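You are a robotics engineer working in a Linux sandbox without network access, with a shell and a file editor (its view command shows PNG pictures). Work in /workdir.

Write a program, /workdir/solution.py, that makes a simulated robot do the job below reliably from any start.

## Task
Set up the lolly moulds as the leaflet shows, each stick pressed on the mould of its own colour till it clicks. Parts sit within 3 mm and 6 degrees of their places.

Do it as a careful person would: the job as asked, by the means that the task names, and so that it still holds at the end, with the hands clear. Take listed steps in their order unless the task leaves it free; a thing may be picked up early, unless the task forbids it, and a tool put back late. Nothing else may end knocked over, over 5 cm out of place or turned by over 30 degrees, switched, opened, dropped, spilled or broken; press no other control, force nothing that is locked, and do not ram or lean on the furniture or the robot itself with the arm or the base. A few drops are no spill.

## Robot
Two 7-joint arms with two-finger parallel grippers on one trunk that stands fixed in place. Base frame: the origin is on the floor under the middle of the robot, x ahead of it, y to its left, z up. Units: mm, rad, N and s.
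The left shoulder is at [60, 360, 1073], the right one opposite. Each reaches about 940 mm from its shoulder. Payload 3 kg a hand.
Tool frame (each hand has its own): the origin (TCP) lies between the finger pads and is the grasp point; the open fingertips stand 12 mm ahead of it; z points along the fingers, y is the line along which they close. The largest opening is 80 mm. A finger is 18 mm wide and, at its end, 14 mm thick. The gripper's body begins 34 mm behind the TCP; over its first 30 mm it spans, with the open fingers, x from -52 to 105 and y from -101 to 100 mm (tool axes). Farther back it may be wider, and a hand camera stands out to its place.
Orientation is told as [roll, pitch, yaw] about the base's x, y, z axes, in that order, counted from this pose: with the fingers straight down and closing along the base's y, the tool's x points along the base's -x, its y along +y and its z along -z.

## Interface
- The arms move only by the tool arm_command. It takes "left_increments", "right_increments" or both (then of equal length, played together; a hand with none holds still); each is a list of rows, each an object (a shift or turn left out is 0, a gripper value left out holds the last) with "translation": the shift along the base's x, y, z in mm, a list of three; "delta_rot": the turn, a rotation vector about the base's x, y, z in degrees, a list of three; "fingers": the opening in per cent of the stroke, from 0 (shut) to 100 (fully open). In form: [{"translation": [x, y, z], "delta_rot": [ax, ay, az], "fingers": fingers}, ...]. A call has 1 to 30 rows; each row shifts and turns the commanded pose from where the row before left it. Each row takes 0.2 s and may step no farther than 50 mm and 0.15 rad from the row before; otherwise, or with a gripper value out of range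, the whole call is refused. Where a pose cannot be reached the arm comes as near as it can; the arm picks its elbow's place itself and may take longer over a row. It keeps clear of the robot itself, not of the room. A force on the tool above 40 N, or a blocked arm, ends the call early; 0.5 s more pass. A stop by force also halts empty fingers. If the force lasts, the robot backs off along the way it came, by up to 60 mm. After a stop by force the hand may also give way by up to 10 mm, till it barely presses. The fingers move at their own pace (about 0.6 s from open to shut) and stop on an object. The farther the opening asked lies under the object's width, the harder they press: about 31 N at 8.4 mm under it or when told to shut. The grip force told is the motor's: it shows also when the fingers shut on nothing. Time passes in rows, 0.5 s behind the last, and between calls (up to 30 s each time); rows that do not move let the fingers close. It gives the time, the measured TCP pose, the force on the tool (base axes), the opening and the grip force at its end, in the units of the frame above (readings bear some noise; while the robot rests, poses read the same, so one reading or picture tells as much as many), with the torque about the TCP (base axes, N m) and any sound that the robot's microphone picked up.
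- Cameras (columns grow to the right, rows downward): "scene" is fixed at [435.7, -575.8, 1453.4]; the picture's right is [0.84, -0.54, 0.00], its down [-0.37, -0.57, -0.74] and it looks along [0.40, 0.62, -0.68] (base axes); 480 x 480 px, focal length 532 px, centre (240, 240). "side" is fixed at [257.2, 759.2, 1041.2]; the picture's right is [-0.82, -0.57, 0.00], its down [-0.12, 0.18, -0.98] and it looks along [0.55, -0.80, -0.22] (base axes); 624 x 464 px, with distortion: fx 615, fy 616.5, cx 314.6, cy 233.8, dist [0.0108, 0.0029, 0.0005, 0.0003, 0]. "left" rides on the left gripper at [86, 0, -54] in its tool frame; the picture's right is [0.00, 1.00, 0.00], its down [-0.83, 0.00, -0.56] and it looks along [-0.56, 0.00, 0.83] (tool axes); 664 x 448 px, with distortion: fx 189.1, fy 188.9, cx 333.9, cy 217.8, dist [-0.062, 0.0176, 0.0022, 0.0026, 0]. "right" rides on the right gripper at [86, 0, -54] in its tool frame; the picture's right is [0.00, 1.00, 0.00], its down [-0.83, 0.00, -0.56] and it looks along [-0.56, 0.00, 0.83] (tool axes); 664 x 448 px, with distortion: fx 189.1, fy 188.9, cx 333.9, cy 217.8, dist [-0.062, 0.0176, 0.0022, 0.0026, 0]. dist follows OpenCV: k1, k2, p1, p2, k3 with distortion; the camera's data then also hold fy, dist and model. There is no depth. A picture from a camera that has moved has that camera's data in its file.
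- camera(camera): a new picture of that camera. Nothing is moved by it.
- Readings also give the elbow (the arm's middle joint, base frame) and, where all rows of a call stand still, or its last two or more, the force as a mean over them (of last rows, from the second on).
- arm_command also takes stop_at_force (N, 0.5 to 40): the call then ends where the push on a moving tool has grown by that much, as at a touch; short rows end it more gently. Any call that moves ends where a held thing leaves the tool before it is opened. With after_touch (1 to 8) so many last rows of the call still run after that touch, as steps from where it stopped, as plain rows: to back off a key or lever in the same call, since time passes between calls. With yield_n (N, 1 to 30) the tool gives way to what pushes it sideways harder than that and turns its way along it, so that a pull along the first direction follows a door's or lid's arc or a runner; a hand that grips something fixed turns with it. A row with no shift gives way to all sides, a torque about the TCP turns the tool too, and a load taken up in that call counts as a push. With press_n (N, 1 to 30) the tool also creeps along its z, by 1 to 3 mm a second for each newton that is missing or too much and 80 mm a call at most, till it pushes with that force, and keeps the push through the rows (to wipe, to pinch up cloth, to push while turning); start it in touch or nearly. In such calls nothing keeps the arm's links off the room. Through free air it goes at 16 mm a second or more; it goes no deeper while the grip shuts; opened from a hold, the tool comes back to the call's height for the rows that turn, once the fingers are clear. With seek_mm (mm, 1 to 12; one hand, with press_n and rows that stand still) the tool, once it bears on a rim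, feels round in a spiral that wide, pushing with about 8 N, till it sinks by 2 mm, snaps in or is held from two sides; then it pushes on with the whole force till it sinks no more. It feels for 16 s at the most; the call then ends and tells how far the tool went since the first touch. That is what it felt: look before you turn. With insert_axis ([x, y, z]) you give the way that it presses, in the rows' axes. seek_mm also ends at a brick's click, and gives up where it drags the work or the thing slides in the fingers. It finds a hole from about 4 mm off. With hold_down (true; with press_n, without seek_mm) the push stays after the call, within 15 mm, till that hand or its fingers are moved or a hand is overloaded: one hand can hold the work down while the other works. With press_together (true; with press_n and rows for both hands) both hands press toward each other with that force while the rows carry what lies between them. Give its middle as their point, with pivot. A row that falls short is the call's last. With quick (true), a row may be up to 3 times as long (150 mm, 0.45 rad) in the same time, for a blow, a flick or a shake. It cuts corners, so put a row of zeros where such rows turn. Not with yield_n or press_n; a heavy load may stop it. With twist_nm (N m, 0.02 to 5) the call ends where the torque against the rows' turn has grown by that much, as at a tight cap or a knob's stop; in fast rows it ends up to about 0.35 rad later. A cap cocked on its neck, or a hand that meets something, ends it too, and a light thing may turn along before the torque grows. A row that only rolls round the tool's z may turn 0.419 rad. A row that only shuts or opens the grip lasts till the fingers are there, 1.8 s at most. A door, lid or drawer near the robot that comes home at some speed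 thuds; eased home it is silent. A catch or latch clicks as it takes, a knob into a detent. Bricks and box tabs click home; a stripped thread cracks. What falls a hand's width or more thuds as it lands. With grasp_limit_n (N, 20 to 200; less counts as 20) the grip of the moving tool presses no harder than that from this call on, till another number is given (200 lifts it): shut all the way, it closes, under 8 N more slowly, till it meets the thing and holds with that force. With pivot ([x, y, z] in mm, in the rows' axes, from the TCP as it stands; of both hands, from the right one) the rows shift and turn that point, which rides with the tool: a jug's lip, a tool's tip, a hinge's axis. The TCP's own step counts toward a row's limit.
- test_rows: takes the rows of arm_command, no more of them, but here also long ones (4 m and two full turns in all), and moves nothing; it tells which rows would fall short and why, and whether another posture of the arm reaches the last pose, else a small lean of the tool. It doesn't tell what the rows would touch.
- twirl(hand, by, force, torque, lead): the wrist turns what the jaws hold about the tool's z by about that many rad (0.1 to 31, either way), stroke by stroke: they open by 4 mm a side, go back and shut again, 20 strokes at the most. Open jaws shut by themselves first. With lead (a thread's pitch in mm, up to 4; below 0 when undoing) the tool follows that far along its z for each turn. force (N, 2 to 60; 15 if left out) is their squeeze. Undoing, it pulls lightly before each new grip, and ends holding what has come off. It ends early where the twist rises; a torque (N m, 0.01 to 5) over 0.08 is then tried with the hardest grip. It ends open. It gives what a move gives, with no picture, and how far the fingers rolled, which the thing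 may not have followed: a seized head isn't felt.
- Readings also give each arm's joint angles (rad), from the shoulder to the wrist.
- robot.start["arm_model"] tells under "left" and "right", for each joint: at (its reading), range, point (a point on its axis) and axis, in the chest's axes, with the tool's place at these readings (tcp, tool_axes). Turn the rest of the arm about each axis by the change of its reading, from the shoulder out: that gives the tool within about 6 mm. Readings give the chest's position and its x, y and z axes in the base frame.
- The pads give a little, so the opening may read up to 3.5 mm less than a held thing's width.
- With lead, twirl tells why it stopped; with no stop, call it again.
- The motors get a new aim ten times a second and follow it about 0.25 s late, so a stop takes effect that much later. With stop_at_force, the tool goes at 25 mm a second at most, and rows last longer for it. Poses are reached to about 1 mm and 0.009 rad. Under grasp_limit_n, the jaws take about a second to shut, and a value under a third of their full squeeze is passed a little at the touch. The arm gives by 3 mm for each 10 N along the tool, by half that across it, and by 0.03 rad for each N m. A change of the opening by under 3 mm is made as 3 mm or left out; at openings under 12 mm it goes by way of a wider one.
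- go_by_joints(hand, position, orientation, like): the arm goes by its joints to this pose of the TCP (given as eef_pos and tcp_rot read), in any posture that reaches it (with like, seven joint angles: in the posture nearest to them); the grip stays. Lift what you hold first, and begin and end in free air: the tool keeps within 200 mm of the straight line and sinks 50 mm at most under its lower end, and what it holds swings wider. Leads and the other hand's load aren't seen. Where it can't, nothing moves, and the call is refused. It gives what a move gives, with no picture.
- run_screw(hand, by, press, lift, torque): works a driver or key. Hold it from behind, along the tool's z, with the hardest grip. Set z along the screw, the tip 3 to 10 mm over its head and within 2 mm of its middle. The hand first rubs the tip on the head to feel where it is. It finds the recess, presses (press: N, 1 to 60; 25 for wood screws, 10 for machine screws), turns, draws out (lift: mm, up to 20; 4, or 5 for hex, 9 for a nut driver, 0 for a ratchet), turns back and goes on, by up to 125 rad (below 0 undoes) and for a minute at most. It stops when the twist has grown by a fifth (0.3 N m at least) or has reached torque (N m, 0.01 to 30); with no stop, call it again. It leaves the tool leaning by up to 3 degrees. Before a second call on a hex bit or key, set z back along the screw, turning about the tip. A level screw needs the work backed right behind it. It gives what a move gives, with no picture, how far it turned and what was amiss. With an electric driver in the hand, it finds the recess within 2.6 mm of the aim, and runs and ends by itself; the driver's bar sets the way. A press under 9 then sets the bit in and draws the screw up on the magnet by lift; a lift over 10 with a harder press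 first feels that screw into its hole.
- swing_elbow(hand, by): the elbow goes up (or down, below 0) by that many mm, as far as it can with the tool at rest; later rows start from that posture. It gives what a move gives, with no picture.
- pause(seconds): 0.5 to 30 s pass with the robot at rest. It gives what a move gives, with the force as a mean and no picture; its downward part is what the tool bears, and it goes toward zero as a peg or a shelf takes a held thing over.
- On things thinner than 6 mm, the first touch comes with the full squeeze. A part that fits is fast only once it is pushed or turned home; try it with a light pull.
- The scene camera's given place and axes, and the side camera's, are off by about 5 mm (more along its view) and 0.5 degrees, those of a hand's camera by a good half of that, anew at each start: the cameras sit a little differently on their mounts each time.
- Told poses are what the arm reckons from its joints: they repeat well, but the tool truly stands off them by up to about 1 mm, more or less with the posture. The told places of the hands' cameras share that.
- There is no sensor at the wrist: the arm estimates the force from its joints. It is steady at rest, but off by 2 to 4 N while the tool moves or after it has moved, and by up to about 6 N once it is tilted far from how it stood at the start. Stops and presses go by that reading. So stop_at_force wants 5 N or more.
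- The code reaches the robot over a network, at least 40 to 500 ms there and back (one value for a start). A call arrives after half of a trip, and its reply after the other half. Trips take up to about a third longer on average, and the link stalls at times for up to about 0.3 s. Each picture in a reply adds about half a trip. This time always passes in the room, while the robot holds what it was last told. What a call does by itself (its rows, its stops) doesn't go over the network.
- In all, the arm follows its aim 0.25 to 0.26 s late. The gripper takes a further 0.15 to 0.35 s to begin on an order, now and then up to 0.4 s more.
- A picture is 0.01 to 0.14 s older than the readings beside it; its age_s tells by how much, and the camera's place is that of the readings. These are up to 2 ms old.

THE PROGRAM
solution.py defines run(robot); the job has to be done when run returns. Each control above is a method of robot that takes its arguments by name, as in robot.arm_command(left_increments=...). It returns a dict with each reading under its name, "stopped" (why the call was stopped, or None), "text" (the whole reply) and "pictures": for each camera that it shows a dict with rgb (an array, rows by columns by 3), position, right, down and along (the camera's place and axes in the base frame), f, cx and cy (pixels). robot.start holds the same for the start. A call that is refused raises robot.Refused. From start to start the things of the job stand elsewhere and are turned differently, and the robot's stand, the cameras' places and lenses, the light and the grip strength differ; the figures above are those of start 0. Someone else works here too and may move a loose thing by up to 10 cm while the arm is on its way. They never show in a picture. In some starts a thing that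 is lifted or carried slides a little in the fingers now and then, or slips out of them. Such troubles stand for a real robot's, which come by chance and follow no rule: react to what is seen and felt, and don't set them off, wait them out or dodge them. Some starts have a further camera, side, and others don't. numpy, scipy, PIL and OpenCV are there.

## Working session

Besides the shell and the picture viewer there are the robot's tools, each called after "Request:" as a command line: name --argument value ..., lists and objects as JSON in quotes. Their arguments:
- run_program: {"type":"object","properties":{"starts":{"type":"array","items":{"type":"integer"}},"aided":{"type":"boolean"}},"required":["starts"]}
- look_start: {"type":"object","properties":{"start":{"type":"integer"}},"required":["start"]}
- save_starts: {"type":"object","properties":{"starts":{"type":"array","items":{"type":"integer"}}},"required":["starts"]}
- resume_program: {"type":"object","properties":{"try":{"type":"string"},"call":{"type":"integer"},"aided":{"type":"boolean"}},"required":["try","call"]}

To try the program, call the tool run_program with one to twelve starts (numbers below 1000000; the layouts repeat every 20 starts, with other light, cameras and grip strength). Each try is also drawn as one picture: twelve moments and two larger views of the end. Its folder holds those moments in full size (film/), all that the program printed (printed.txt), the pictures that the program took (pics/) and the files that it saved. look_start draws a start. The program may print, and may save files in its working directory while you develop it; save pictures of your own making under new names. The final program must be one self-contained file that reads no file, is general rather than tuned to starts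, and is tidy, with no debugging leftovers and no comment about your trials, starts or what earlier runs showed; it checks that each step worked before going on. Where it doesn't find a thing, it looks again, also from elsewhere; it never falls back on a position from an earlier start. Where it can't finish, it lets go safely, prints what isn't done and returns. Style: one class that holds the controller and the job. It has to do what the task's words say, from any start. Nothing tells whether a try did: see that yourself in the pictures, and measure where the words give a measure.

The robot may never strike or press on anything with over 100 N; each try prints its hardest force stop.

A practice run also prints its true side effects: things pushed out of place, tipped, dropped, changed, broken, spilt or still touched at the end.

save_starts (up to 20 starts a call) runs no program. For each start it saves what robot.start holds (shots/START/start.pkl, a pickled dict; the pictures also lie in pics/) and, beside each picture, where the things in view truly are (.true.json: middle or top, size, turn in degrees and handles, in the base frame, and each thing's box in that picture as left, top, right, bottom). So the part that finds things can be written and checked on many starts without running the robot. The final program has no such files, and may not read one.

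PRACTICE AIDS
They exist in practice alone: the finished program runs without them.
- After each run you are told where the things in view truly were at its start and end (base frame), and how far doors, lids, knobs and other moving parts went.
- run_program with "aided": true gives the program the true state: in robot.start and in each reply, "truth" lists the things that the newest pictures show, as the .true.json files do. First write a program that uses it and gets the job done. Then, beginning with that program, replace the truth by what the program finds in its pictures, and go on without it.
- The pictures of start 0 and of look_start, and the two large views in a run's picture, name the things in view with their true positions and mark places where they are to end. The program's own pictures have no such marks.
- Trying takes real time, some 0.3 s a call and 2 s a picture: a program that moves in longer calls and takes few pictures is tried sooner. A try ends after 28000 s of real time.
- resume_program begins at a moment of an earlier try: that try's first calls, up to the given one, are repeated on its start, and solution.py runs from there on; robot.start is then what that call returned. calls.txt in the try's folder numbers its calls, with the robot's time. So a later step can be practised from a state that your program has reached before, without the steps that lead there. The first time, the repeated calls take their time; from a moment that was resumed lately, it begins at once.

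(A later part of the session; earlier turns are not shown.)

```bash
cd /workdir; ls; cat mk.sh; wc -l src/*.py; cat src/a_head.py
```

```text
__pycache__
base.py
brief.py
cs.py
devtail.py
ed.py
h_drop.py
h_survey.py
ik.py
m1.py
mk.sh
off.py
pics
runs
shots
solution.py
src
start0
summ.py
t1.py
t10.py
t11.py
t2.py
t3.py
t4.py
t5.py
t6.py
t7.py
t8.py
t9.py
v
vt.py
#!/bin/bash
cd /workdir; cat src/[a-z]_*.py > solution.py
if [ "$1" != final ]; then if [ -n "$1" ]; then sed "/#HOOK/r $1" devtail.py; else cat devtail.py; fi >> solution.py; fi
python -m py_compile solution.py && wc -l solution.py
  234 src/a_head.py
  147 src/b_arm.py
  206 src/c_vision.py
  287 src/d_search.py
  441 src/e_job.py
 1315 total
"""Set up the lolly moulds as the leaflet shows.

Every part is found by fitting a model of its shape to the pictures of the hand cameras.
Units are mm and N; angles are in degrees unless a name says otherwise.
"""
from types import SimpleNamespace as Record

import cv2
import numpy as np
from scipy import ndimage
from scipy.spatial.transform import Rotation

UP = np.array([0.0, 0.0, 1.0])
FINGERS_DOWN = np.diag([-1.0, 1.0, -1.0])
SIDE = {"left": 1, "right": -1}
SHOULDER = {hand: np.array([60.0, 360.0 * side, 1073.0]) for hand, side in SIDE.items()}
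ARM_LENGTH = 708.0  # shoulder to wrist, with the elbow still a little bent
REST = np.array([690.0, 390.0, 1000.0])  # where the left hand waits; the right one mirrors it
EASY_POSTURE = [-0.6, 0.3, 0.55, 2.05, -0.3, 0.6, -2.9]  # joints there, in rad, far from their limits
ROOM = np.array([[520.0, -560.0, 640.0], [1000.0, 560.0, 880.0]])  # where things are looked for

# A paint is a region of the plane (log red/green, log green/blue): all a*x + b*y + c > 0.
PAINTS = {
    "red": [(8, 0, -4.8), (4, -10, 0)],
    "orange": [(14, -0.7, -5.7), (-4, 10, 0)],
    "yellow": [(0, 6, -4.1), (-14, 1.0, 4.2), (8, 0, 0.4)],
    "green": [(-6, 0, -1.0), (0, 6, -0.8)],
    "blue": [(-6, 0, -0.6), (0, -6, -1.0)],
    "purple": [(6, 0, -0.8), (0, -6, -1.1)],
    "white": [(-14, 0, 1.5), (20, 0, 1.2), (0, -10, 2.2), (0, 30, -1.8)],
    "grey": [(-14, 0, 1.4), (20, 0, 1.6), (0, -10, 1.8), (0, 15, 1.8)],
}
COLOURS = list(PAINTS)[:6]
TINTS = dict(zip(COLOURS, [(1.1, 0.1), (0.7, 1.1), (0.2, 1.35), (-0.6, 0.6), (-0.6, -0.6), (0.5, -0.7)]))

# Shapes are made of (form, x, y, bottom, top, a, b): a box has the half sides a and b,
# a cone or a hole has the radius a at its bottom and b at its top.
SLOTS = [(x, y) for x in (36.0, -36.0) for y in (-63.0, 0.0, 63.0)]  # back row first
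POSTS = [(x, y) for x in (54.0, -54.0) for y in (-100.0, 100.0)]
SHAPES = {
    "mould": [("cone", 0, 0, 0, 66, 13.6, 19.1), ("hole", 0, 0, 4, 66, 10.3, 15.5)],
    "stick": [("cone", 0, 0, 0, 4, 21.4, 21.4), ("cone", 0, 0, 4, 28, 9, 9), ("cone", 0, 0, 28, 32, 9, 7.8),
              ("cone", 0, 0, -5, 0, 14.5, 14.5), ("cone", 0, 0, -42, -5, 3.2, 3.2)],
    "plate": [("box", 0, 0, 0, 5, 67, 112), ("box", 0, 0, 5, 28, 7, 25)]
    + [("hole", x, y, 0, 5, 16.7, 16.7) for x, y in SLOTS]
    + [("hole", x, y, 0, 5, 4.8, 4.8) for x, y in POSTS],
    "stand": [("box", 0, 0, 0, 7.5, 66.1, 111.2)]
    + [("cone", x, y, 7.5, 36, 7, 7) for x, y in POSTS]
    + [("cone", x, y, 36, 50, 3.5, 3.5) for x, y in POSTS],
}
MIDDLE = {"mould": 36.0, "stick": 8.0, "plate": 5.0, "stand": 7.5}  # on the shape's axis
FLAT = ("plate", "stand")
PLATE_SEAT, MOULD_SEAT, MOULD_HEIGHT = 36.0, 8.0, 66.0  # the seats count from the stand's foot

# Where a part may be held: height on its axis, width there, opening for it and a cost.
HOLDS = {
    "plate": [(23, 50, 66, 0)],
    "mould": [(57, 37.6, 52, 0), (57, 37.6, 45, 4), (45, 35.6, 48, 6)],
    "stick": [(22, 17.6, 34, 0), (22, 17.6, 26, 4), (2, 42.8, 52, 25), (-26, 6.4, 18, 30)],
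}

# Viewpoints. High: x, y, heading and lean of the left hand, in rounds; the right mirrors them.
HIGH_LOOKS = [[(680, 330, 10, 30), (760, 240, -5, 34), (700, 130, -30, 30)],
              [(600, 420, 15, 35), (760, 380, 20, 28), (640, 250, 10, 20)],
              [(620, 160, -10, 35), (760, 120, -15, 30), (680, 20, -30, 30)]]
# Round a spot: degrees from its far side at which the camera stands, the lean and its direction.
CALIBRATION_LOOKS = [(-10, 8, 0), (65, 35, 65), (130, 14, 0), (180, -25, 0), (240, 35, -75)]
CLOSE_LOOKS = [(0, 12, 0), (110, 12, 0), (220, 12, 0)]
# Towards the back of the table: x, y, height over it and heading.
LEAFLET_LOOKS = [(850, -130, 170, 0), (860, -60, 150, 10), (850, -220, 160, 5), (830, 60, 170, 15),
                 (850, 150, 170, -10), (850, 280, 170, 0), (840, 400, 170, 10), (840, -380, 170, -10)]


def unit(v):
    return v / np.maximum(np.linalg.norm(v, axis=-1, keepdims=True), 1e-9)


def turn(vector):
    """The rotation matrix of a rotation vector in degrees."""
    return Rotation.from_rotvec(vector, degrees=True).as_matrix()


def turn_of(matrix):
    return Rotation.from_matrix(matrix).as_rotvec(degrees=True)


def angle_between(a, b):
    return np.degrees(np.arccos(np.clip(np.sum(unit(a) * unit(b), axis=-1), -1, 1)))


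def lean_of(part):
    return angle_between(part.rot[:, 2], UP)


def middle_of(part):
    return part.pos + part.rot[:, 2] * MIDDLE[part.kind]


def depth_in(shape, points):
    """How deep the points lie in a shape; outside it, about minus their distance."""
    depth = np.full(points.shape[:-1], -np.inf)
    for form, x, y, bottom, top, a, b in shape:
        dx, dy, z = points[..., 0] - x, points[..., 1] - y, points[..., 2]
        if form == "box":
            wall = np.minimum(a - abs(dx), b - abs(dy))
        else:
            wall = a + (b - a) * np.clip((z - bottom) / (top - bottom), 0, 1) - np.hypot(dx, dy)
        if form == "hole":
            depth = np.minimum(depth, np.maximum(-wall, bottom - 1 - z))
        else:
            depth = np.maximum(depth, np.minimum(wall, np.minimum(z - bottom, top - z)))
    return depth


def edges_of(shape, facets, spacing):
    """Points on a shape's convex edges, each with its two faces. Round walls count as facets."""
    rows = []
    for form, x, y, bottom, top, a, b in shape:
        levels = ((bottom, a, -UP), (top, b, UP))
        if form == "box":
            for out in np.array([[1.0, 0, 0], [-1, 0, 0], [0, 1, 0], [0, -1, 0]]):
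                along = np.cross(UP, out)
                half = abs(along @ [a, b, 0])
                count = max(1, round(2 * half / spacing))
                for s in (np.arange(count) + 0.5) * 2 * half / count - half:
                    for z, _, cap in levels:
                        place = [x, y, z] + out * [a, b, 0] + along * s
                        rows.append((place, along, cap, out, 2 * half / count, False))
            continue
        count = facets if a > 8 else facets // 3
        slope, step = (b - a) / (top - bottom), 360 / count
        sign = -1 if form == "hole" else 1
        for k in range(count):
            out, before, after = (turn(UP * step * (k + d))[:, 0] for d in (0, -0.5, 0.5))
            for z, radius, cap in levels:
                rows.append(([x, y, z] + out * radius, np.cross(UP, out), cap,
                             sign * unit(out - slope * UP), radius * np.radians(step), sign < 0))
            pieces = round((top - bottom) / spacing) if form == "cone" else 0
            for s in (np.arange(pieces) + 0.5) / max(pieces, 1):
                place = [x, y, bottom + s * (top - bottom)] + out * (a + s * (b - a))
                rows.append((place, unit(UP + slope * out), unit(before - slope * UP),
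                             unit(after - slope * UP), (top - bottom) / pieces, False))
    place, along, face, wall, length, in_hole = (np.array(column) for column in zip(*rows))
    out = unit(face + wall)
    keep = depth_in(shape, place - out) > 0
    for beside in (out, out + 2 * (face - wall), out - 2 * (face - wall)):
        keep &= depth_in(shape, place + 0.5 * beside) < 0
    return Record(place=place[keep], along=along[keep], face=face[keep], wall=wall[keep],
                  out=out[keep], length=length[keep], in_hole=in_hole[keep])


def finger_boxes(opening, spare=0.0):
    """Both fingers as boxes (low corner, high corner) in the tool frame."""
    one = np.array([((-7.5, 0, -6), (7.5, 14, 10.5)), ((-7.5, 8, -18), (7.5, 24, -5)),
                    ((-9, 11, -40), (9, 32, -16))]) + [0, opening / 2, 0]
    one += np.array([[-1, 0, -1], [1, 0, 1]]) * spare
    other = one.copy()
    other[:, :, 1] = -one[:, ::-1, 1]
    return np.r_[one, other]


def hand_boxes(opening):
    """The fingers, the gripper's body, the plug on its back, the camera and the wrist."""
    return np.r_[finger_boxes(opening, 1.5),
                 [((-26, -101, -110), (32, 101, -34)), ((-52, -20, -110), (0, 20, -44)),
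                  ((0, -45, -110), (105, 45, -34)), ((-55, -55, -260), (55, 55, -110))]]


def gap_to_boxes(boxes, points):
    points = points[..., None, :]
    return np.maximum(boxes[:, 0] - points, points - boxes[:, 1]).max(-1).min(-1)


def without_holes(kind):
    return [piece for piece in SHAPES[kind] if piece[0] != "hole"]


def corners_of(boxes):
    picks = np.array(np.meshgrid([0, 1], [0, 1], [0, 1])).reshape(3, 8).T
    return boxes[:, picks, [0, 1, 2]]


def tool_rot(heading, lean, around=0):
    """Fingers down and leaning on along the heading; the camera stands round from the far side."""
    angles = np.stack(np.broadcast_arrays(heading, -lean, 180.0 + around), axis=-1)
    return Rotation.from_euler("ZYZ", angles, degrees=True).as_matrix() @ FINGERS_DOWN


def swing_between(a, b):
    """The shortest turn from direction a to direction b, as a rotation vector."""
    return unit(np.cross(a, b)) * angle_between(a, b)[..., None]


def bearing(hand, pos):
    return np.degrees(np.arctan2(pos[..., 1] - SHOULDER[hand][1], pos[..., 0] - SHOULDER[hand][0]))


def swing_and_roll(hand, pos, rot):
    """A tool's lean and its roll about the fingers, counted as the last joint counts it."""
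    swing = swing_between(-UP, rot[..., 2])
    level = turn(-swing) @ rot @ FINGERS_DOWN
    twist = np.degrees(np.arctan2(level[..., 1, 0], level[..., 0, 0]))
    return swing, (SIDE[hand] * (twist - bearing(hand, pos)) + 225) % 360 - 225


def poses_between(hand, start, end, step, turn_step):
    """Poses along a straight move, rolling the way round that the wrist allows."""
    (swing0, roll0), (swing1, roll1) = (swing_and_roll(hand, *pose) for pose in (start, end))
    twist0, twist1 = (bearing(hand, pose[0]) + SIDE[hand] * roll
                      for pose, roll in ((start, roll0), (end, roll1)))
    arc = np.linalg.norm(swing1 - swing0) + abs(twist1 - twist0)
    count = int(max(np.linalg.norm(end[0] - start[0]) / step, arc / turn_step)) + 1
    return [(start[0] + s * (end[0] - start[0]), turn(swing0 + s * (swing1 - swing0))
             @ turn(UP * (twist0 + s * (twist1 - twist0))) @ FINGERS_DOWN)
            for s in np.arange(1, count + 1) / count]


def wrist_of(hand, pos, rot):
    fingers = rot[..., 2]
    flange = pos - 207 * fingers
    back = (SHOULDER[hand] - flange) * [1, 1, 0]
    return flange + 88 * unit(back - fingers * np.sum(back * fingers, axis=-1, keepdims=True))


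def strain(hand, pos, rot):
    """How awkward tool poses are for an arm; infinite where it cannot take them."""
    stretch = np.linalg.norm(wrist_of(hand, pos, rot) - SHOULDER[hand], axis=-1)
    swing, roll = swing_and_roll(hand, pos, rot)
    possible = (stretch < ARM_LENGTH) & (abs(roll + 45) < 158) & (rot[..., 2, 2] < -0.15)
    possible &= abs(pos[..., 1]) < ROOM[1, 1] - 30
    steep = np.maximum(np.linalg.norm(swing, axis=-1) - 50, 0)
    cost = 0.5 * np.maximum(stretch - 690, 0) + 0.08 * abs(roll + 178 - steep) + 0.3 * steep
    return np.where(possible, cost, np.inf)
```

```bash
cd /workdir; cat src/b_arm.py src/c_vision.py
```

```text
class LollyMoulds:
    """Finds the parts, reads the leaflet and puts the set together, checking every step."""

    def __init__(self, robot):
        self.robot, self.state = robot, robot.start
        self.rng = np.random.default_rng(0)
        self.fine, self.coarse, self.skin = (
            {kind: edges_of(shape, *grain) for kind, shape in SHAPES.items()}
            for grain in ((36, 6), (12, 16), (18, 10)))
        things = [("plate", "plate", "white"), ("stand", "stand", "grey")]
        things += [(f"{c} {kind}", kind, c) for kind in ("mould", "stick") for c in COLOURS]
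        self.parts = {name: Record(name=name, kind=kind, paint=paint, pos=np.zeros(3), rot=np.eye(3),
                                   seen=False, clicked=False, support=0, due=0, home=None)
                      for name, kind, paint in things}
        self.plate, self.stand = self.parts["plate"], self.parts["stand"]
        self.whites = {hand: [] for hand in SIDE}
        self.mounts = {hand: (np.zeros(3), np.eye(3)) for hand in SIDE}
        self.slack = 2.8  # pixels by which an edge may miss; less once the cameras are calibrated
        self.slots = {}  # colour: place on the stand, as the leaflet shows it
        self.floor = ROOM[1, 2]  # the height of the work top; out of caution high until it is seen
        self.rack = np.zeros((0, 3))
        self.work_area = None
        self.hand = None  # the hand that is out over the work top
        self.held = None  # what it holds and how

    # ------------------------------------------------------------------ moving

    def tool(self):
        """The working hand's measured position and rotation."""
        angles = self.state[f"{self.hand}_tcp_rot"]
        return (np.array(self.state[f"{self.hand}_eef_pos"], dtype=float),
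                Rotation.from_euler("xyz", angles).as_matrix() @ FINGERS_DOWN)

    def width(self):
        return self.state[f"{self.hand}_width"]

    def rows_through(self, poses, step, turn_step):
        rows, last = [], self.tool()
        for end in poses:
            for pose in poses_between(self.hand, last, end, step, turn_step):
                rows.append({"translation": (pose[0] - last[0]).tolist(),
                             "delta_rot": turn_of(pose[1] @ last[1].T).tolist()})
                last = pose
        return rows

    def command(self, rows, **options):
        """Play rows. True if they ran to their end, False at a touch that was asked for."""
        for first in range(0, len(rows), 30):
            self.state = self.robot.arm_command(
                **{f"{self.hand}_increments": rows[first:first + 30]}, **options)
            stopped = self.state["stopped"]
            if self.held and self.width() < self.held.width - 4.5:
                lost, self.held = self.held.part, None
                lost.seen = False
                raise RuntimeError(f"the {lost.name} left the fingers")
            if stopped and "as was asked" not in str(stopped):
                raise RuntimeError(f"the {self.hand} hand was stopped: {stopped}")
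            if stopped:
                return False
        return True

    def move(self, *poses, step=40.0, opening=None, **options):
        rows = self.rows_through(poses, step, 7.5)
        if opening is not None:
            rows[0]["fingers"] = opening / 0.8
        return self.command(rows, **options)

    def is_at(self, pose, distance=6.0, angle=3.0):
        pos, rot = self.tool()
        return (np.linalg.norm(pos - pose[0]) < distance
                and np.linalg.norm(turn_of(rot @ pose[1].T)) < angle)

    def settle(self, pose, *within):
        """Take out the error that a move leaves; it is trouble if the hand stays far off."""
        for _ in range(2):
            if not self.is_at(pose, *within):
                self.move(pose, step=10)
        if not self.is_at(pose):
            raise RuntimeError(f"the {self.hand} hand fell short of its aim")

    def grip(self, opening):
        self.command([{"fingers": opening / 0.8}])

    def can_reach(self, *poses):
        rows = self.rows_through(poses, 150, 25)
        try:
            return "fall short" not in self.robot.test_rows(**{f"{self.hand}_increments": rows})["text"]
        except self.robot.Refused:
            return False

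    def obstacles(self, but=None):
        clouds = [self.skin[part.kind].place @ part.rot.T + part.pos
                  for part in self.parts.values() if part.seen and part is not but]
        return np.concatenate(clouds + [self.rack])

    def clearance(self, hand, poses, opening, points, floor, held=None):
        """The least gap that the hand, and what it holds, leaves to the points and the floor."""
        boxes = hand_boxes(opening)
        corners = corners_of(boxes).reshape(-1, 3)
        gap = np.inf
        for pos, rot in poses:
            wrist = wrist_of(hand, pos, rot)
            local = (points[points[:, 2] > pos[2] - 130] - pos) @ rot
            close = local[np.abs(local[:, :2]).max(1, initial=0) < 135]
            gap = min(gap, gap_to_boxes(boxes, close).min(initial=30),
                      np.linalg.norm(points - wrist, axis=1).min(initial=999) - 62,
                      min((corners @ rot[2]).min() + pos[2], wrist[2] - 62) - floor)
            if held:
                depth = depth_in(without_holes(held.part.kind), (local - held.pos) @ held.rot)
                gap = min(gap, -depth.max(initial=-30))
        return gap

    def travel(self, pose, opening=None):
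        """Go to a pose, rising on the way as far as it takes to pass over everything."""
        start = self.tool()
        points = self.obstacles(but=self.held and self.held.part)
        widest = max(self.width(), opening or 0)
        for level in min(start[0][2], pose[0][2]) + np.arange(0, 200, 8):
            ends = [(pos + UP * max(level - pos[2], 0), rot) for pos, rot in (start, pose)]
            across = ends[:1] + poses_between(self.hand, *ends, 15, 10)
            if self.clearance(self.hand, across, widest, points, self.floor, self.held) > 12:
                break
        self.move(*ends, pose, opening=opening)

    def reach(self, pose, opening=None):
        self.travel(pose, opening)
        self.settle(pose)

    def park(self):
        """Draw the working hand back to its own side, and unwind the arm if it has got twisted."""
        if self.hand:
            rest = (REST * [1, SIDE[self.hand], 1], tool_rot(0, 15))
            self.travel(rest, opening=80)
            twist = np.abs(np.subtract(self.state[f"{self.hand}_joint angles"], EASY_POSTURE)).max()
            if twist > 0.6 and self.tool()[0][2] > REST[2] - 60:
                angles = Rotation.from_matrix(rest[1] @ FINGERS_DOWN).as_euler("xyz")
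                self.state = self.robot.go_by_joints(
                    hand=self.hand, position=rest[0].tolist(), orientation=angles.tolist(),
                    like=EASY_POSTURE)
        self.hand = None

    def use(self, hand):
        if hand != self.hand:
            self.park()
            self.hand = hand

    # ------------------------------------------------------------------ pictures

    def look(self):
        picture = self.robot.camera(camera=self.hand)["pictures"][self.hand]
        return self.make_view(self.hand, picture, self.tool(), self.width())

    def look_at(self, target, look, distance=200):
        """A picture of a spot from a given side, or from as near to that as the arm gets."""
        around, lean, towards = np.multiply(look, (SIDE[self.hand], 1, SIDE[self.hand]))
        rot = tool_rot(bearing(self.hand, target) + towards, lean, around - towards)
        pos = target - rot @ ([86, 0, -54] + distance * np.array([-0.42, 0, 0.91]))
        pos[1:] = np.clip(pos[1], -450, 450), max(pos[2], self.floor + 150)
        while np.linalg.norm(wrist_of(self.hand, pos, rot) - SHOULDER[self.hand]) > ARM_LENGTH - 12:
            pos += 5 * unit((SHOULDER[self.hand] - pos) * [1, 1, 0])
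        self.travel((pos, rot), opening=80)
        return self.look()

    def make_view(self, hand, picture, tool, opening):
        """Prepare a hand camera's picture: white balance, chroma and what the hand hides."""
        rgb = picture["rgb"].astype(np.float32)
        body = rgb[385:440, 150:520].reshape(-1, 3)
        body = body[body.max(1) < 250]
        if len(body) > 2000 and tool[1][2, 0] > 0.1:  # the white body, unless it faces the wood
            white = np.median(body / np.maximum(body.mean(1, keepdims=True), 1), axis=0)
            self.whites[hand].append(white)
        rgb /= np.median(self.whites[hand] or [np.ones(3)], axis=0).astype(np.float32)
        log = np.log(cv2.GaussianBlur(rgb, (0, 0), 0.8) + 6)
        view = Record(hand=hand, picture=picture, tool=tool, paints={}, block=None,
                      fingers=finger_boxes(opening), rgb=cv2.GaussianBlur(rgb, (0, 0), 0.6), bright=log.max(2),
                      chroma=-np.diff(log, axis=2))
        hidden = np.zeros(rgb.shape[:2], np.uint8)
        hidden[365:] = hidden[:2] = hidden[:, :2] = hidden[:, -2:] = 1
        for corners in corners_of(view.fingers):
            pixels = self.project(view, corners @ tool[1].T + tool[0])
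            cv2.fillConvexPoly(hidden, cv2.convexHull(np.int32(np.round(pixels))), 1)
        view.clear = 1 - cv2.dilate(hidden, np.ones((3, 3), np.uint8)).astype(np.float32)
        return view

    def camera_pose(self, view):
        """The camera's place and axes (as rows), corrected for how it sits on its mount."""
        picture = view.picture
        shift, twist = self.mounts[view.hand]
        axes = twist @ np.array([picture["right"], picture["down"], picture["along"]])
        return picture["position"] - shift @ axes, axes

    def project(self, view, points):
        place, axes = self.camera_pose(view)
        local = (points - place.astype(points.dtype)) @ axes.T.astype(points.dtype)
        depth = np.maximum(local[..., 2], 1)
        x, y = (np.clip(local[..., k] / depth, -4, 4) for k in (0, 1))
        picture = view.picture
        k1, k2, p1, p2, k3 = map(float, picture.get("dist", np.zeros(5)))
        r2 = x * x + y * y
        radial = np.where(r2 < 7, 1 + r2 * (k1 + r2 * (k2 + r2 * k3)), 2)
        u = x * radial + 2 * p1 * x * y + p2 * (r2 + 2 * x * x)
        v = y * radial + p1 * (r2 + 2 * y * y) + 2 * p2 * x * y
        return np.stack([picture["f"] * u + picture["cx"],
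                         picture.get("fy", picture["f"]) * v + picture["cy"]], axis=-1)

    @staticmethod
    def sample(image, pixels):
        """The image's values at any array of pixel places; 0 outside of it."""
        flat = np.clip(pixels, -9, 9999).astype(np.float32).reshape(-1, 2)
        grid = np.pad(flat, ((0, -len(flat) % 256 + 256), (0, 0))).reshape(-1, 256, 2)
        values = cv2.remap(image, grid, None, cv2.INTER_LINEAR).reshape(-1, *image.shape[2:])
        return values[:len(flat)].reshape(pixels.shape[:-1] + image.shape[2:])

    @staticmethod
    def painted(view, paint):
        """For each pixel, how surely (0 to 1) it shows this paint."""
        if paint not in view.paints:
            x, y = view.chroma[..., 0], view.chroma[..., 1]
            margin = np.min([a * x + b * y + c for a, b, c in PAINTS[paint]], axis=0)
            if paint not in COLOURS:
                margin = np.minimum(margin, 4 * (view.bright - 3.9))
            view.paints[paint] = np.clip(margin + 0.5, 0, 1).astype(np.float32)
        return view.paints[paint]

    # ------------------------------------------------------------------ fitting shapes

    @staticmethod
    def usable(kind, edges, rot, face, wall):
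        """Which edge points lie on the silhouette, given which of their faces are in sight."""
        if kind in FLAT:  # the walls mirror the wood, so only the top's edges are sharp
            return face & ~wall & (edges.place[:, 2] == MIDDLE[kind])
        sunk = (rot[..., 2, 2, None] > 0.85) & (edges.place[:, 2] < 0)  # a standing stick's stem
        return (face != wall) & ~sunk & ~edges.in_hole

    def outline(self, part, view):
        """The part's edge points that this view should show, and which of them are creases."""
        edges = self.fine[part.kind]
        eye = self.camera_pose(view)[0]
        sight = (eye - part.pos) @ part.rot - edges.place
        face, wall = ((sight * normals).sum(1) > 0 for normals in (edges.face, edges.wall))
        crease = face & edges.in_hole & (part.kind == "mould")
        chosen = np.flatnonzero(self.usable(part.kind, edges, part.rot, face, wall) | crease)
        points = edges.place[chosen] @ part.rot.T + part.pos
        pixels = self.project(view, points)
        in_frame = ((pixels > 4) & (pixels < (view.rgb.shape[1] - 5, 362))).all(1)
        chosen, crease = chosen[in_frame], crease[chosen[in_frame]]
        start = points[in_frame] + 0.5 * edges.out[chosen] @ part.rot.T
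        steps = np.arange(-149.5, 150, 2.0)
        sight, distance = unit(eye - start)[:, None], np.linalg.norm(eye - start, axis=1)[:, None]
        rays = start[:, None] + sight * steps[:, None]
        free = np.ones(len(chosen), bool)
        low = np.flatnonzero(pixels[in_frame, 1] > 255)
        from_eye = np.minimum(np.arange(60, 150, 2.0), distance[low] - 0.5)
        in_tool = (eye - sight[low] * from_eye[..., None] - view.tool[0]) @ view.tool[1]
        free[low] = gap_to_boxes(view.fingers, in_tool).min(1, initial=9) > 0.6
        for other in [part] + [p for p in self.parts.values() if p.seen and p.name != part.name]:
            size = 150 if other.kind in FLAT else 80
            near = np.flatnonzero((((rays[:, ::8] - other.pos) ** 2).sum(2) < size ** 2).any(1))
            local = (rays[near] - other.pos) @ other.rot
            front = depth_in(SHAPES[other.kind], local[:, steps > 0]).max(1, initial=-9)
            free[near[front > (0.1 if other is part else -0.7)]] = False
            if other.paint == part.paint and part.kind not in FLAT:  # no edge on the same paint
                behind = depth_in(without_holes(other.kind), local[:, steps < 0]).max(1, initial=-9)
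                free[near[(behind > (0.1 if other is part else -2)) & ~crease[near]]] = False
        return chosen[free], crease[free]

    def find_edges(self, part, view, chosen, crease, reach):
        """Search across each outline point for the part's edge, up to reach pixels away."""
        edges = self.fine[part.kind]
        here, ahead, outside = (
            self.project(view, (edges.place[chosen] + shift) @ part.rot.T + part.pos)
            for shift in (0, edges.along[chosen],
                          np.where(crease[:, None], edges.wall[chosen], edges.out[chosen])))
        normal = unit(ahead - here)[:, ::-1] * [1, -1]
        normal *= np.sign(((outside - here) * normal).sum(1))[:, None]
        steps = np.arange(-reach - 2.5, reach + 2.6, 0.5)
        line = here[:, None] + normal[:, None] * steps[:, None]
        rgb, chroma, paint = (self.sample(image, line) for image in
                              (view.rgb, view.chroma, self.painted(view, part.paint)))
        drop = rgb[:, 4:-6] - rgb[:, 6:-4]
        slope, darker = np.linalg.norm(drop, axis=2), drop.sum(2) > 0
        inner, outer = np.maximum(paint[:, :-10], paint[:, 2:-8]), paint[:, 10:]
        painted = inner
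        if part.kind in FLAT:  # the stand shows through the plate's holes, only darker
            fitting = inner * np.maximum(1 - outer, 0.3 * darker * (part.kind == "plate"))
        else:  # a wall seen at a glancing angle mirrors the wood and keeps only a tint
            towards = unit(TINTS[part.paint] - chroma[:, 10:])
            tint = ((chroma[:, 1:-9] - chroma[:, 10:]) * towards).sum(2)
            fitting = np.maximum(inner, np.clip(5 * tint - 0.1, 0, 0.6)) * (1 - outer)
        fitting = np.where(crease[:, None], inner * darker, fitting)
        merit = fitting * np.sqrt(slope) * np.exp(-0.5 * (steps[5:-5] / reach) ** 2)
        peak = (slope[:, 1:-1] >= slope[:, :-2]) & (slope[:, 1:-1] > slope[:, 2:])
        best, row = np.argmax(merit[:, 1:-1] * peak, axis=1) + 1, np.arange(len(chosen))
        low, top, high = (slope[row, best + d] for d in (-1, 0, 1))
        offset = steps[5:-5][best] + 0.25 * (high - low) / np.maximum(2 * top - low - high, 1e-3)
        weight = peak[row, best - 1] * np.clip(2 * fitting[row, best] - 0.2, 0, 1)
        weight *= np.clip(top / 6 - 0.25, 0, 1)
        hit = (weight > 0.1) & (abs(offset) < self.slack)
        sure = hit & (painted[row, best] > 0.3)
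        faint = crease & (inner[:, len(steps) // 2 - 5] > 0.5) & (slope.max(1) < 4)
        return Record(normal=normal, offset=np.clip(offset, -reach, reach), weight=weight,
                      found=sure.sum(), due=(sure | ~(hit | faint)).sum())

    def refine(self, parts, views, priors, reaches=(6, 4, 3, 2, 2), mount=None):
        """Fit the parts' poses, and if a hand is named its camera's mount, to the edges in view.

        A prior is (position, rotation, axes, spreads of shift and turn along these axes).
        Each part is told how many edge points were due and what share of them was found.
        """
        size = 6 * len(parts) + 6
        due = {}
        for number, reach in enumerate(reaches):
            matrix, vector = np.eye(size) * 1e-6, np.zeros(size)
            for k, (part, (pos, rot, axes, spreads)) in enumerate(zip(parts, priors)):
                own = np.arange(6 * k, 6 * k + 6)
                frame = np.kron(np.eye(2), axes)
                stiffness = frame @ np.diag(1 / np.square(spreads)) @ frame.T
                matrix[np.ix_(own, own)] += stiffness
                vector[own] += stiffness @ np.r_[pos - part.pos, turn_of(rot @ part.rot.T)]
                found = part.due = 0
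                for v, view in enumerate(views):
                    if number % 2 == 0:
                        due[k, v] = self.outline(part, view)
                    chosen, crease = due[k, v]
                    if len(chosen) < 4:
                        continue
                    edge = self.find_edges(part, view, chosen, crease, reach)
                    found, part.due = found + edge.found, part.due + edge.due
                    arm = self.fine[part.kind].place[chosen] @ part.rot.T
                    eye, camera = self.camera_pose(view)
                    pixels = self.project(view, (arm + part.pos)[:, None] + np.eye(4, 3, -1) * 0.1)
                    pull = ((pixels[:, 1:] - pixels[:, :1]) * edge.normal[:, None]).sum(2) * 10
                    lever = np.cross(arm + part.pos - eye, pull)
                    slopes = np.c_[pull, np.radians(np.cross(arm, pull)),
                                   pull @ camera.T, np.radians(lever @ camera.T)]
                    weight = edge.weight / (1 + (edge.offset / (0.25 * reach)) ** 2)
                    both = np.r_[own, size - 6:size]
                    matrix[np.ix_(both, both)] += slopes.T @ (slopes * weight[:, None])
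                    vector[both] += slopes.T @ (edge.offset * weight)
                part.support = found / max(part.due, 1)
            if mount:
                shift, twist = self.mounts[mount]
                stiffness = 1 / np.square([1.0, 1.0, 2.0, 0.1, 0.1, 0.1])
                matrix[-6:, -6:] += np.diag(stiffness)
                vector[-6:] -= stiffness * np.r_[shift, turn_of(twist)]
                step = np.linalg.solve(matrix, vector)
                self.mounts[mount] = (turn(step[-3:]) @ shift + step[-6:-3], turn(step[-3:]) @ twist)
            else:
                step = np.linalg.solve(matrix[:-6, :-6], vector[:-6])
            for part, change in zip(parts, step.reshape(-1, 6)):
                part.pos, part.rot = part.pos + change[:3], turn(change[3:]) @ part.rot
```

```bash
cd /workdir; cat src/d_search.py
```

```text
    # ------------------------------------------------------------------ searching

    def likely_places(self, part, views, low, high):
        """Spots in a block of the room where all the views show the part's paint."""
        axes = [np.arange(a, b + 1, step, dtype=np.float32)
                for a, b, step in zip(low, high, (4, 4, 10))]
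        grid = np.stack(np.meshgrid(*axes, indexing="ij"), axis=-1)
        votes = voters = 0
        for view in views:
            if view.block != (*low, *high):
                view.block, view.pixels = (*low, *high), self.project(view, grid)
            votes += self.sample(self.painted(view, part.paint) * view.clear, view.pixels)
            voters += self.sample(view.clear, view.pixels)
        agreed = votes / np.maximum(voters, max(0.5 * len(views), 1))
        yaws = np.arange(-90, 90, 10) if part.kind in FLAT else np.zeros(1)
        maps = []
        for yaw in yaws:
            if part.kind in FLAT:
                patch = np.stack(np.mgrid[-144:145:4, -144:145:4, 2:3], axis=-1)[:, :, 0]
                depth = depth_in(SHAPES[part.kind], patch @ turn(UP * yaw))
                inside, around = depth > 0, (depth <= 0) & (depth > -18)
                kernel = np.float32(inside / inside.sum() - around / around.sum())
                maps.append(cv2.filter2D(agreed, -1, kernel, borderType=cv2.BORDER_CONSTANT))
            else:
                maps.append(ndimage.gaussian_filter(agreed, (2, 2, 0.8)))
        maps = np.reshape(maps, (len(yaws), *agreed.shape))
        best, places = maps.max(0), []
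        while len(places) < 5 and best.max() > 0.15:
            at = np.unravel_index(best.argmax(), best.shape)
            places.append((grid[at].astype(float), yaws[maps[(slice(None), *at)].argmax()]))
            best[np.linalg.norm((grid - grid[at]) * [1, 1, 0.5], axis=-1) < 40] = 0
        return places

    def rate(self, part, views, middles, rots):
        """For many poses at once: how much of the outline has paint inside and none outside."""
        edges = self.coarse[part.kind]
        origins = middles - rots[:, :, 2] * MIDDLE[part.kind]
        probes = np.stack([edges.place - 3.5 * edges.out, edges.place + 5 * edges.out])
        probes = (probes[:, None] @ rots.transpose(0, 2, 1) + origins[:, None]).astype(np.float32)
        score = 0
        for view in views:
            eye = ((self.camera_pose(view)[0] - origins)[:, None] @ rots)[:, 0]
            face, wall = (eye @ n.T > (edges.place * n).sum(1) for n in (edges.face, edges.wall))
            usable = self.usable(part.kind, edges, rots, face, wall & (part.kind not in FLAT))
            soft = cv2.GaussianBlur(self.painted(view, part.paint), (0, 0), 1.2)
            inner, outer = self.sample(np.dstack([soft, view.clear]), self.project(view, probes))
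            merit = (1.5 * inner[..., 0] - outer[..., 0] - 0.5) * inner[..., 1] * outer[..., 1]
            score += (merit * usable) @ edges.length
        return score

    def climb(self, part, views, middle, rot, spreads):
        """A random search round a pose that narrows step by step."""
        middles, rots = middle[None], rot[None]
        for count, scale in ((700, 1), (300, 0.4), (200, 0.25), (200, 0.15), (150, 0.08)):
            parents = self.rng.integers(len(middles), size=count)
            noise = self.rng.normal(size=(count, 6)) * np.minimum(
                scale * np.array(spreads), np.inf if scale == 1 else 60 * scale)
            middles = np.r_[middles, middles[parents] + noise[:, :3]]
            rots = np.r_[rots, turn(noise[:, 3:]) @ rots[parents]]
            scores = self.rate(part, views, middles, rots)
            best = np.argsort(-scores)[:12]
            middles, rots = middles[best], rots[best]
        return scores.max(), middles[0] - rots[0][:, 2] * MIDDLE[part.kind], rots[0]

    def search(self, part, views, low, high, upright):
        """Look for a part anywhere in a block of the room; if it is found, its pose is kept."""
        flat, level = part.kind in FLAT, low[2] == high[2]
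        lean = 0 if upright else 15 if flat else 25
        spreads = (8, 8, 0 if level else 12, lean, lean, 5 if flat else lean)
        attitudes = [np.eye(3)]
        if not (upright or flat):
            attitudes += [turn(UP * heading) @ turn([0, 95, 0]) for heading in range(0, 360, 60)]
        trials = [self.climb(part, views, place, turn(UP * yaw) @ attitude, spreads)
                  for place, yaw in self.likely_places(part, views, low, high) for attitude in attitudes]
        twins = [p for p in self.parts.values() if p.seen and p is not part
                 and (p.paint == part.paint or (p.kind, part.kind) == ("plate", "stand"))]
        found = []
        for score, pos, rot in sorted(trials, key=lambda trial: -trial[0])[:2 + len(attitudes)]:
            trial = Record(**{**vars(part), "pos": pos, "rot": rot})
            lean = 0.02 if upright else 10
            spreads = (9, 9, 0.5 if level else 9, lean, lean, 10)
            self.refine([trial], views, [(pos, rot, np.eye(3), spreads)], (8, 6, 4, 3, 3, 3))
            apart = all(np.linalg.norm(middle_of(trial) - middle_of(p)) > 22 for p in twins)
            if apart and score > 0 and self.confirmed(trial):
                found.append(trial)
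        if found:
            self.adopt(part, max(found, key=self.credit))
        return bool(found)

    def adopt(self, part, trial):
        """Take over a measured pose. Where the seated plate has gone, the whole set has gone."""
        if part is self.plate and self.in_place(part) and abs(trial.pos[2] - part.pos[2]) < 4:
            twist = turn(UP * ((turn_of(trial.rot @ part.rot.T)[2] + 90) % 180 - 90))
            shift = (trial.pos - part.pos) * [1, 1, 0]
            for rider in [self.stand] + [p for p in self.steps()[1:] if self.in_place(p)]:
                rider.pos, rider.rot = part.pos + shift + twist @ (rider.pos - part.pos), twist @ rider.rot
        vars(part).update(vars(trial), seen=True)

    @staticmethod
    def confirmed(part):
        return part.due >= 14 and part.support > 0.6

    @staticmethod
    def credit(part):
        return part.support ** 4 * part.due

    def track(self, part, views, spreads=None):
        """Fit a part near where it was last seen. If it is not there, nothing changes."""
        if spreads is None:  # it stays at its height, and a standing part stays upright
            lean = 0.02 if lean_of(part) < 0.5 else 0.5
            spreads = (6, 6, 0.12, lean, lean, 4)
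        trial = Record(**vars(part))
        self.refine([trial], views, [(part.pos, part.rot, np.eye(3), spreads)], (7, 4, 3, 2, 2))
        part.due = trial.due
        if self.confirmed(trial):
            self.adopt(part, trial)
        return self.confirmed(trial)

    def follow(self, part, view):
        """Track a part; if it was pushed aside, find it again at the same height."""
        if self.track(part, [view]):
            return True
        middle, around = middle_of(part), np.array([130, 130, 0])
        return lean_of(part) < 0.5 and self.search(part, [view], middle - around, middle + around, True)

    def study(self, part):
        """Measure a part's whole pose in close pictures from three sides."""
        self.use(self.nearer_hand(part.pos))
        views = [self.look_at(middle_of(part), look) for look in CLOSE_LOOKS]
        middle = middle_of(part)
        part.seen = (self.track(part, views, (6, 6, 6, 8, 8, 8))
                     or self.search(part, views, middle - [120, 120, 45], middle + [120, 120, 45], False))
        for other in self.parts.values():
            if other is not part and other.seen and not self.is_covered(other):
                other.seen = self.track(other, views) or other.due < 80
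        if part.seen and lean_of(part) < 15:  # it stands upright, unless that fits clearly worse
            level = Record(**vars(part))
            level.rot = turn(swing_between(part.rot[:, 2], UP)) @ part.rot
            level.pos = middle_of(part) - MIDDLE[part.kind] * UP
            if self.track(level, views, (3, 3, 3, 0.02, 0.02, 3)) and level.support > part.support - 0.08:
                vars(part).update(vars(level))

    def nearer_hand(self, place):
        if self.hand and abs(place[1]) < 70:
            return self.hand
        return "left" if place[1] > 0 else "right"

    def is_covered(self, part):
        """Whether so much was put on a part that its outline tells little."""
        if part.kind == "mould":
            return self.parts[f"{part.paint} stick"].clicked
        return part is self.stand and self.plate.pos[2] > self.floor + 8

    def find_again(self, part):
        """Look for a lost part round where it was last, then over the whole work top."""
        low, high = np.c_[ROOM[:, :2], [self.floor - 10, self.floor + 100]]
        spots = [np.array([x, y, self.floor]) for x in (720, 850) for y in (-400, -130, 130, 400)]
        last = np.r_[part.pos[:2], self.floor]
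        for spot in [last] + sorted(spots, key=lambda spot: np.linalg.norm(spot - last)):
            self.use(self.nearer_hand(spot))
            views = [self.look_at(spot, look, 270) for look in CLOSE_LOOKS]
            near = np.array([260, 260, 999])
            if self.search(part, views, np.maximum(low, spot - near), np.minimum(high, spot + near), False):
                self.study(part)
                if part.seen:
                    return
        raise RuntimeError(f"the {part.name} is nowhere to be seen")

    # ------------------------------------------------------------------ getting to know the scene

    def survey(self):
        """Find all the parts from high up, then calibrate each camera on them from close by."""
        views = {hand: [] for hand in SIDE}
        for hand in SIDE:
            self.hand = hand  # sideways first, away from whatever stands beside the robot
            pos, rot = self.tool()
            self.move((np.array([pos[0], 300 * SIDE[hand], 1050]), rot))
            self.park()
        for high_looks in HIGH_LOOKS:
            for hand, side in SIDE.items():
                self.use(hand)
                for x, y, heading, lean in high_looks:
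                    self.travel((np.array([x, y * side, 1000.0]), tool_rot(heading * side, lean)))
                    views[hand].append(self.look())
            for part in self.parts.values():
                found = []
                for hand in SIDE:
                    trial = Record(**vars(part))
                    if not part.seen and self.search(trial, views[hand][-3:], *ROOM, True):
                        found.append(trial)
                if found:
                    vars(part).update(vars(max(found, key=self.credit)))
            if all(part.seen for part in self.parts.values()):
                break
        if not (self.stand.seen and self.plate.seen):
            raise RuntimeError("the stand and the plate were not both found")
        self.floor = self.stand.pos[2]
        for hand in SIDE:
            self.calibrate(hand, views[hand])
        self.slack = 1.3
        for part in self.parts.values():
            own = views[self.nearer_hand(part.pos)]
            if not (part.seen and self.confirmed(part)):
                part.seen = False
                self.search(part, own[-4:], *ROOM, True)
        self.map_furniture()

    def calibrate(self, hand, views):
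        """Find how a camera sits on its hand: only then do the views of the parts agree."""
        parts = [part for part in self.parts.values() if part.seen
                 and (part is self.stand or part.pos[1] * SIDE[hand] > 0)]
        centre = (np.mean([middle_of(part) for part in parts], axis=0) * 2 + self.stand.pos) / 3
        self.use(hand)
        for look in CALIBRATION_LOOKS:
            views.append(self.look_at(centre, look, 230))
            priors = [(p.pos, p.rot, np.eye(3), (30, 30, 30, 0.02, 0.02, 10)) for p in parts]
            self.refine(parts, views, priors, (8, 5), mount=hand)
        self.refine(parts, views, priors, (3, 3, 2, 2), mount=hand)
        tag = np.array([[-75.0, y, 6] for y in range(-36, 37, 4)])
        red = [sum(self.sample(self.painted(view, "red"), self.project(
            view, tag * [end, 1, 1] @ self.stand.rot.T + self.stand.pos)).sum() for view in views)
            for end in (1, -1)]
        if red[1] > red[0]:  # the stand's x axis points away from its red tag
            self.stand.rot = self.stand.rot @ turn(UP * 180)

    def map_furniture(self):
        """Note the work top's height, the rack round the sticks and the area that things stand on."""
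        seen = [part for part in self.parts.values() if part.seen]
        for part in seen:
            part.home = part.pos.copy()
        self.floor = np.median([part.pos[2] for part in seen if part.kind != "stick"])
        sticks = np.array([part.pos for part in seen if part.kind == "stick"], dtype=np.float32)
        if len(sticks):
            centre, sides, yaw = cv2.minAreaRect(sticks[:, :2].copy())
            x, y = np.meshgrid(*(np.linspace(-1, 1, int(s / 11) + 8) * (s / 2 + 39) for s in sides))
            top = np.c_[x.ravel(), y.ravel(), np.zeros(x.size)]
            self.rack = top @ turn(UP * yaw).T + [*centre, np.median(sticks[:, 2])]
        self.work_area = cv2.convexHull(np.float32(self.obstacles()[:, :2]))

    def maps_in(self, view):
        """The leaflet's plan from above: six dots of six colours in two rows, a red bar in front."""
        dots = []
        for number, colour in enumerate(COLOURS):
            mask = np.uint8(self.painted(view, colour) * view.clear > 0.35)
            _, _, stats, centres = cv2.connectedComponentsWithStats(mask)
            dots += [(*centre, area, number) for centre, (_, _, w, h, area) in zip(centres, stats)
                     if 8 <= area <= 1200 and area > 0.4 * w * h and max(w, h) < 2.5 * min(w, h)]
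        if len(dots) < 6:
            return []
        dots = np.array(dots)
        lattice = np.array([(1, column, row) for row in (0, 1) for column in (2, 1, 0)], dtype=float)
        bar = np.array([[(1, u, v) for u in (0.7, 1, 1.3)] for v in np.arange(1.45, 1.9, 0.05)])
        redness = view.chroma[..., 0] * view.clear
        paper = np.maximum(self.painted(view, "white"), self.painted(view, "grey"))
        maps = {}
        for corner in dots[:, :2]:
            steps = dots[np.argsort(np.linalg.norm(dots[:, :2] - corner, axis=1))[1:7], :2] - corner
            for right, down in ((a, b) for a in steps for b in steps):
                if right[0] * down[1] - right[1] * down[0] < 0.35 * (right @ right + down @ down):
                    continue
                places = lattice @ [corner, right, down]
                six = np.linalg.norm(dots[:, None, :2] - places, axis=2).argmin(0)
                frame = np.linalg.lstsq(lattice, dots[six, :2], rcond=None)[0]
                miss = np.linalg.norm(lattice @ frame - dots[six, :2], axis=1).max()
                between = np.array([(1, 0.5, 0.5), (1, 1.5, 0.5)]) @ frame
                front, back = (self.sample(redness, strip @ frame).min(1).max()
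                               for strip in (bar, [0, 0, 1] + bar * [1, 1, -1]))
                if (len(set(dots[six, 3])) == 6 and miss < 0.15 * np.linalg.norm(right)
                        and self.sample(paper, between).min() > 0.3 and front > back + 0.15):
                    maps[tuple(six)] = tuple(COLOURS[int(number)] for number in dots[six, 3])
        return list(maps.values())

    def read_leaflet(self):
        """Read which colour goes where, until two pictures agree. The rows run right to left."""
        votes = {}
        for x, y, z, heading in LEAFLET_LOOKS:
            self.use(self.nearer_hand(np.array([x, y])))
            self.travel((np.array([x, y, self.floor + z]), tool_rot(heading, 22, 180)), opening=80)
            for colours in set(self.maps_in(self.look())):
                votes[colours] = votes.get(colours, 0) + 1
            counts = sorted([0, 0, *votes.values()])
            if counts[-1] >= counts[-2] + 2:
                break
        if not votes:
            raise RuntimeError("the leaflet's plan could not be read")
        self.slots = dict(zip(max(votes, key=votes.get), SLOTS))
```

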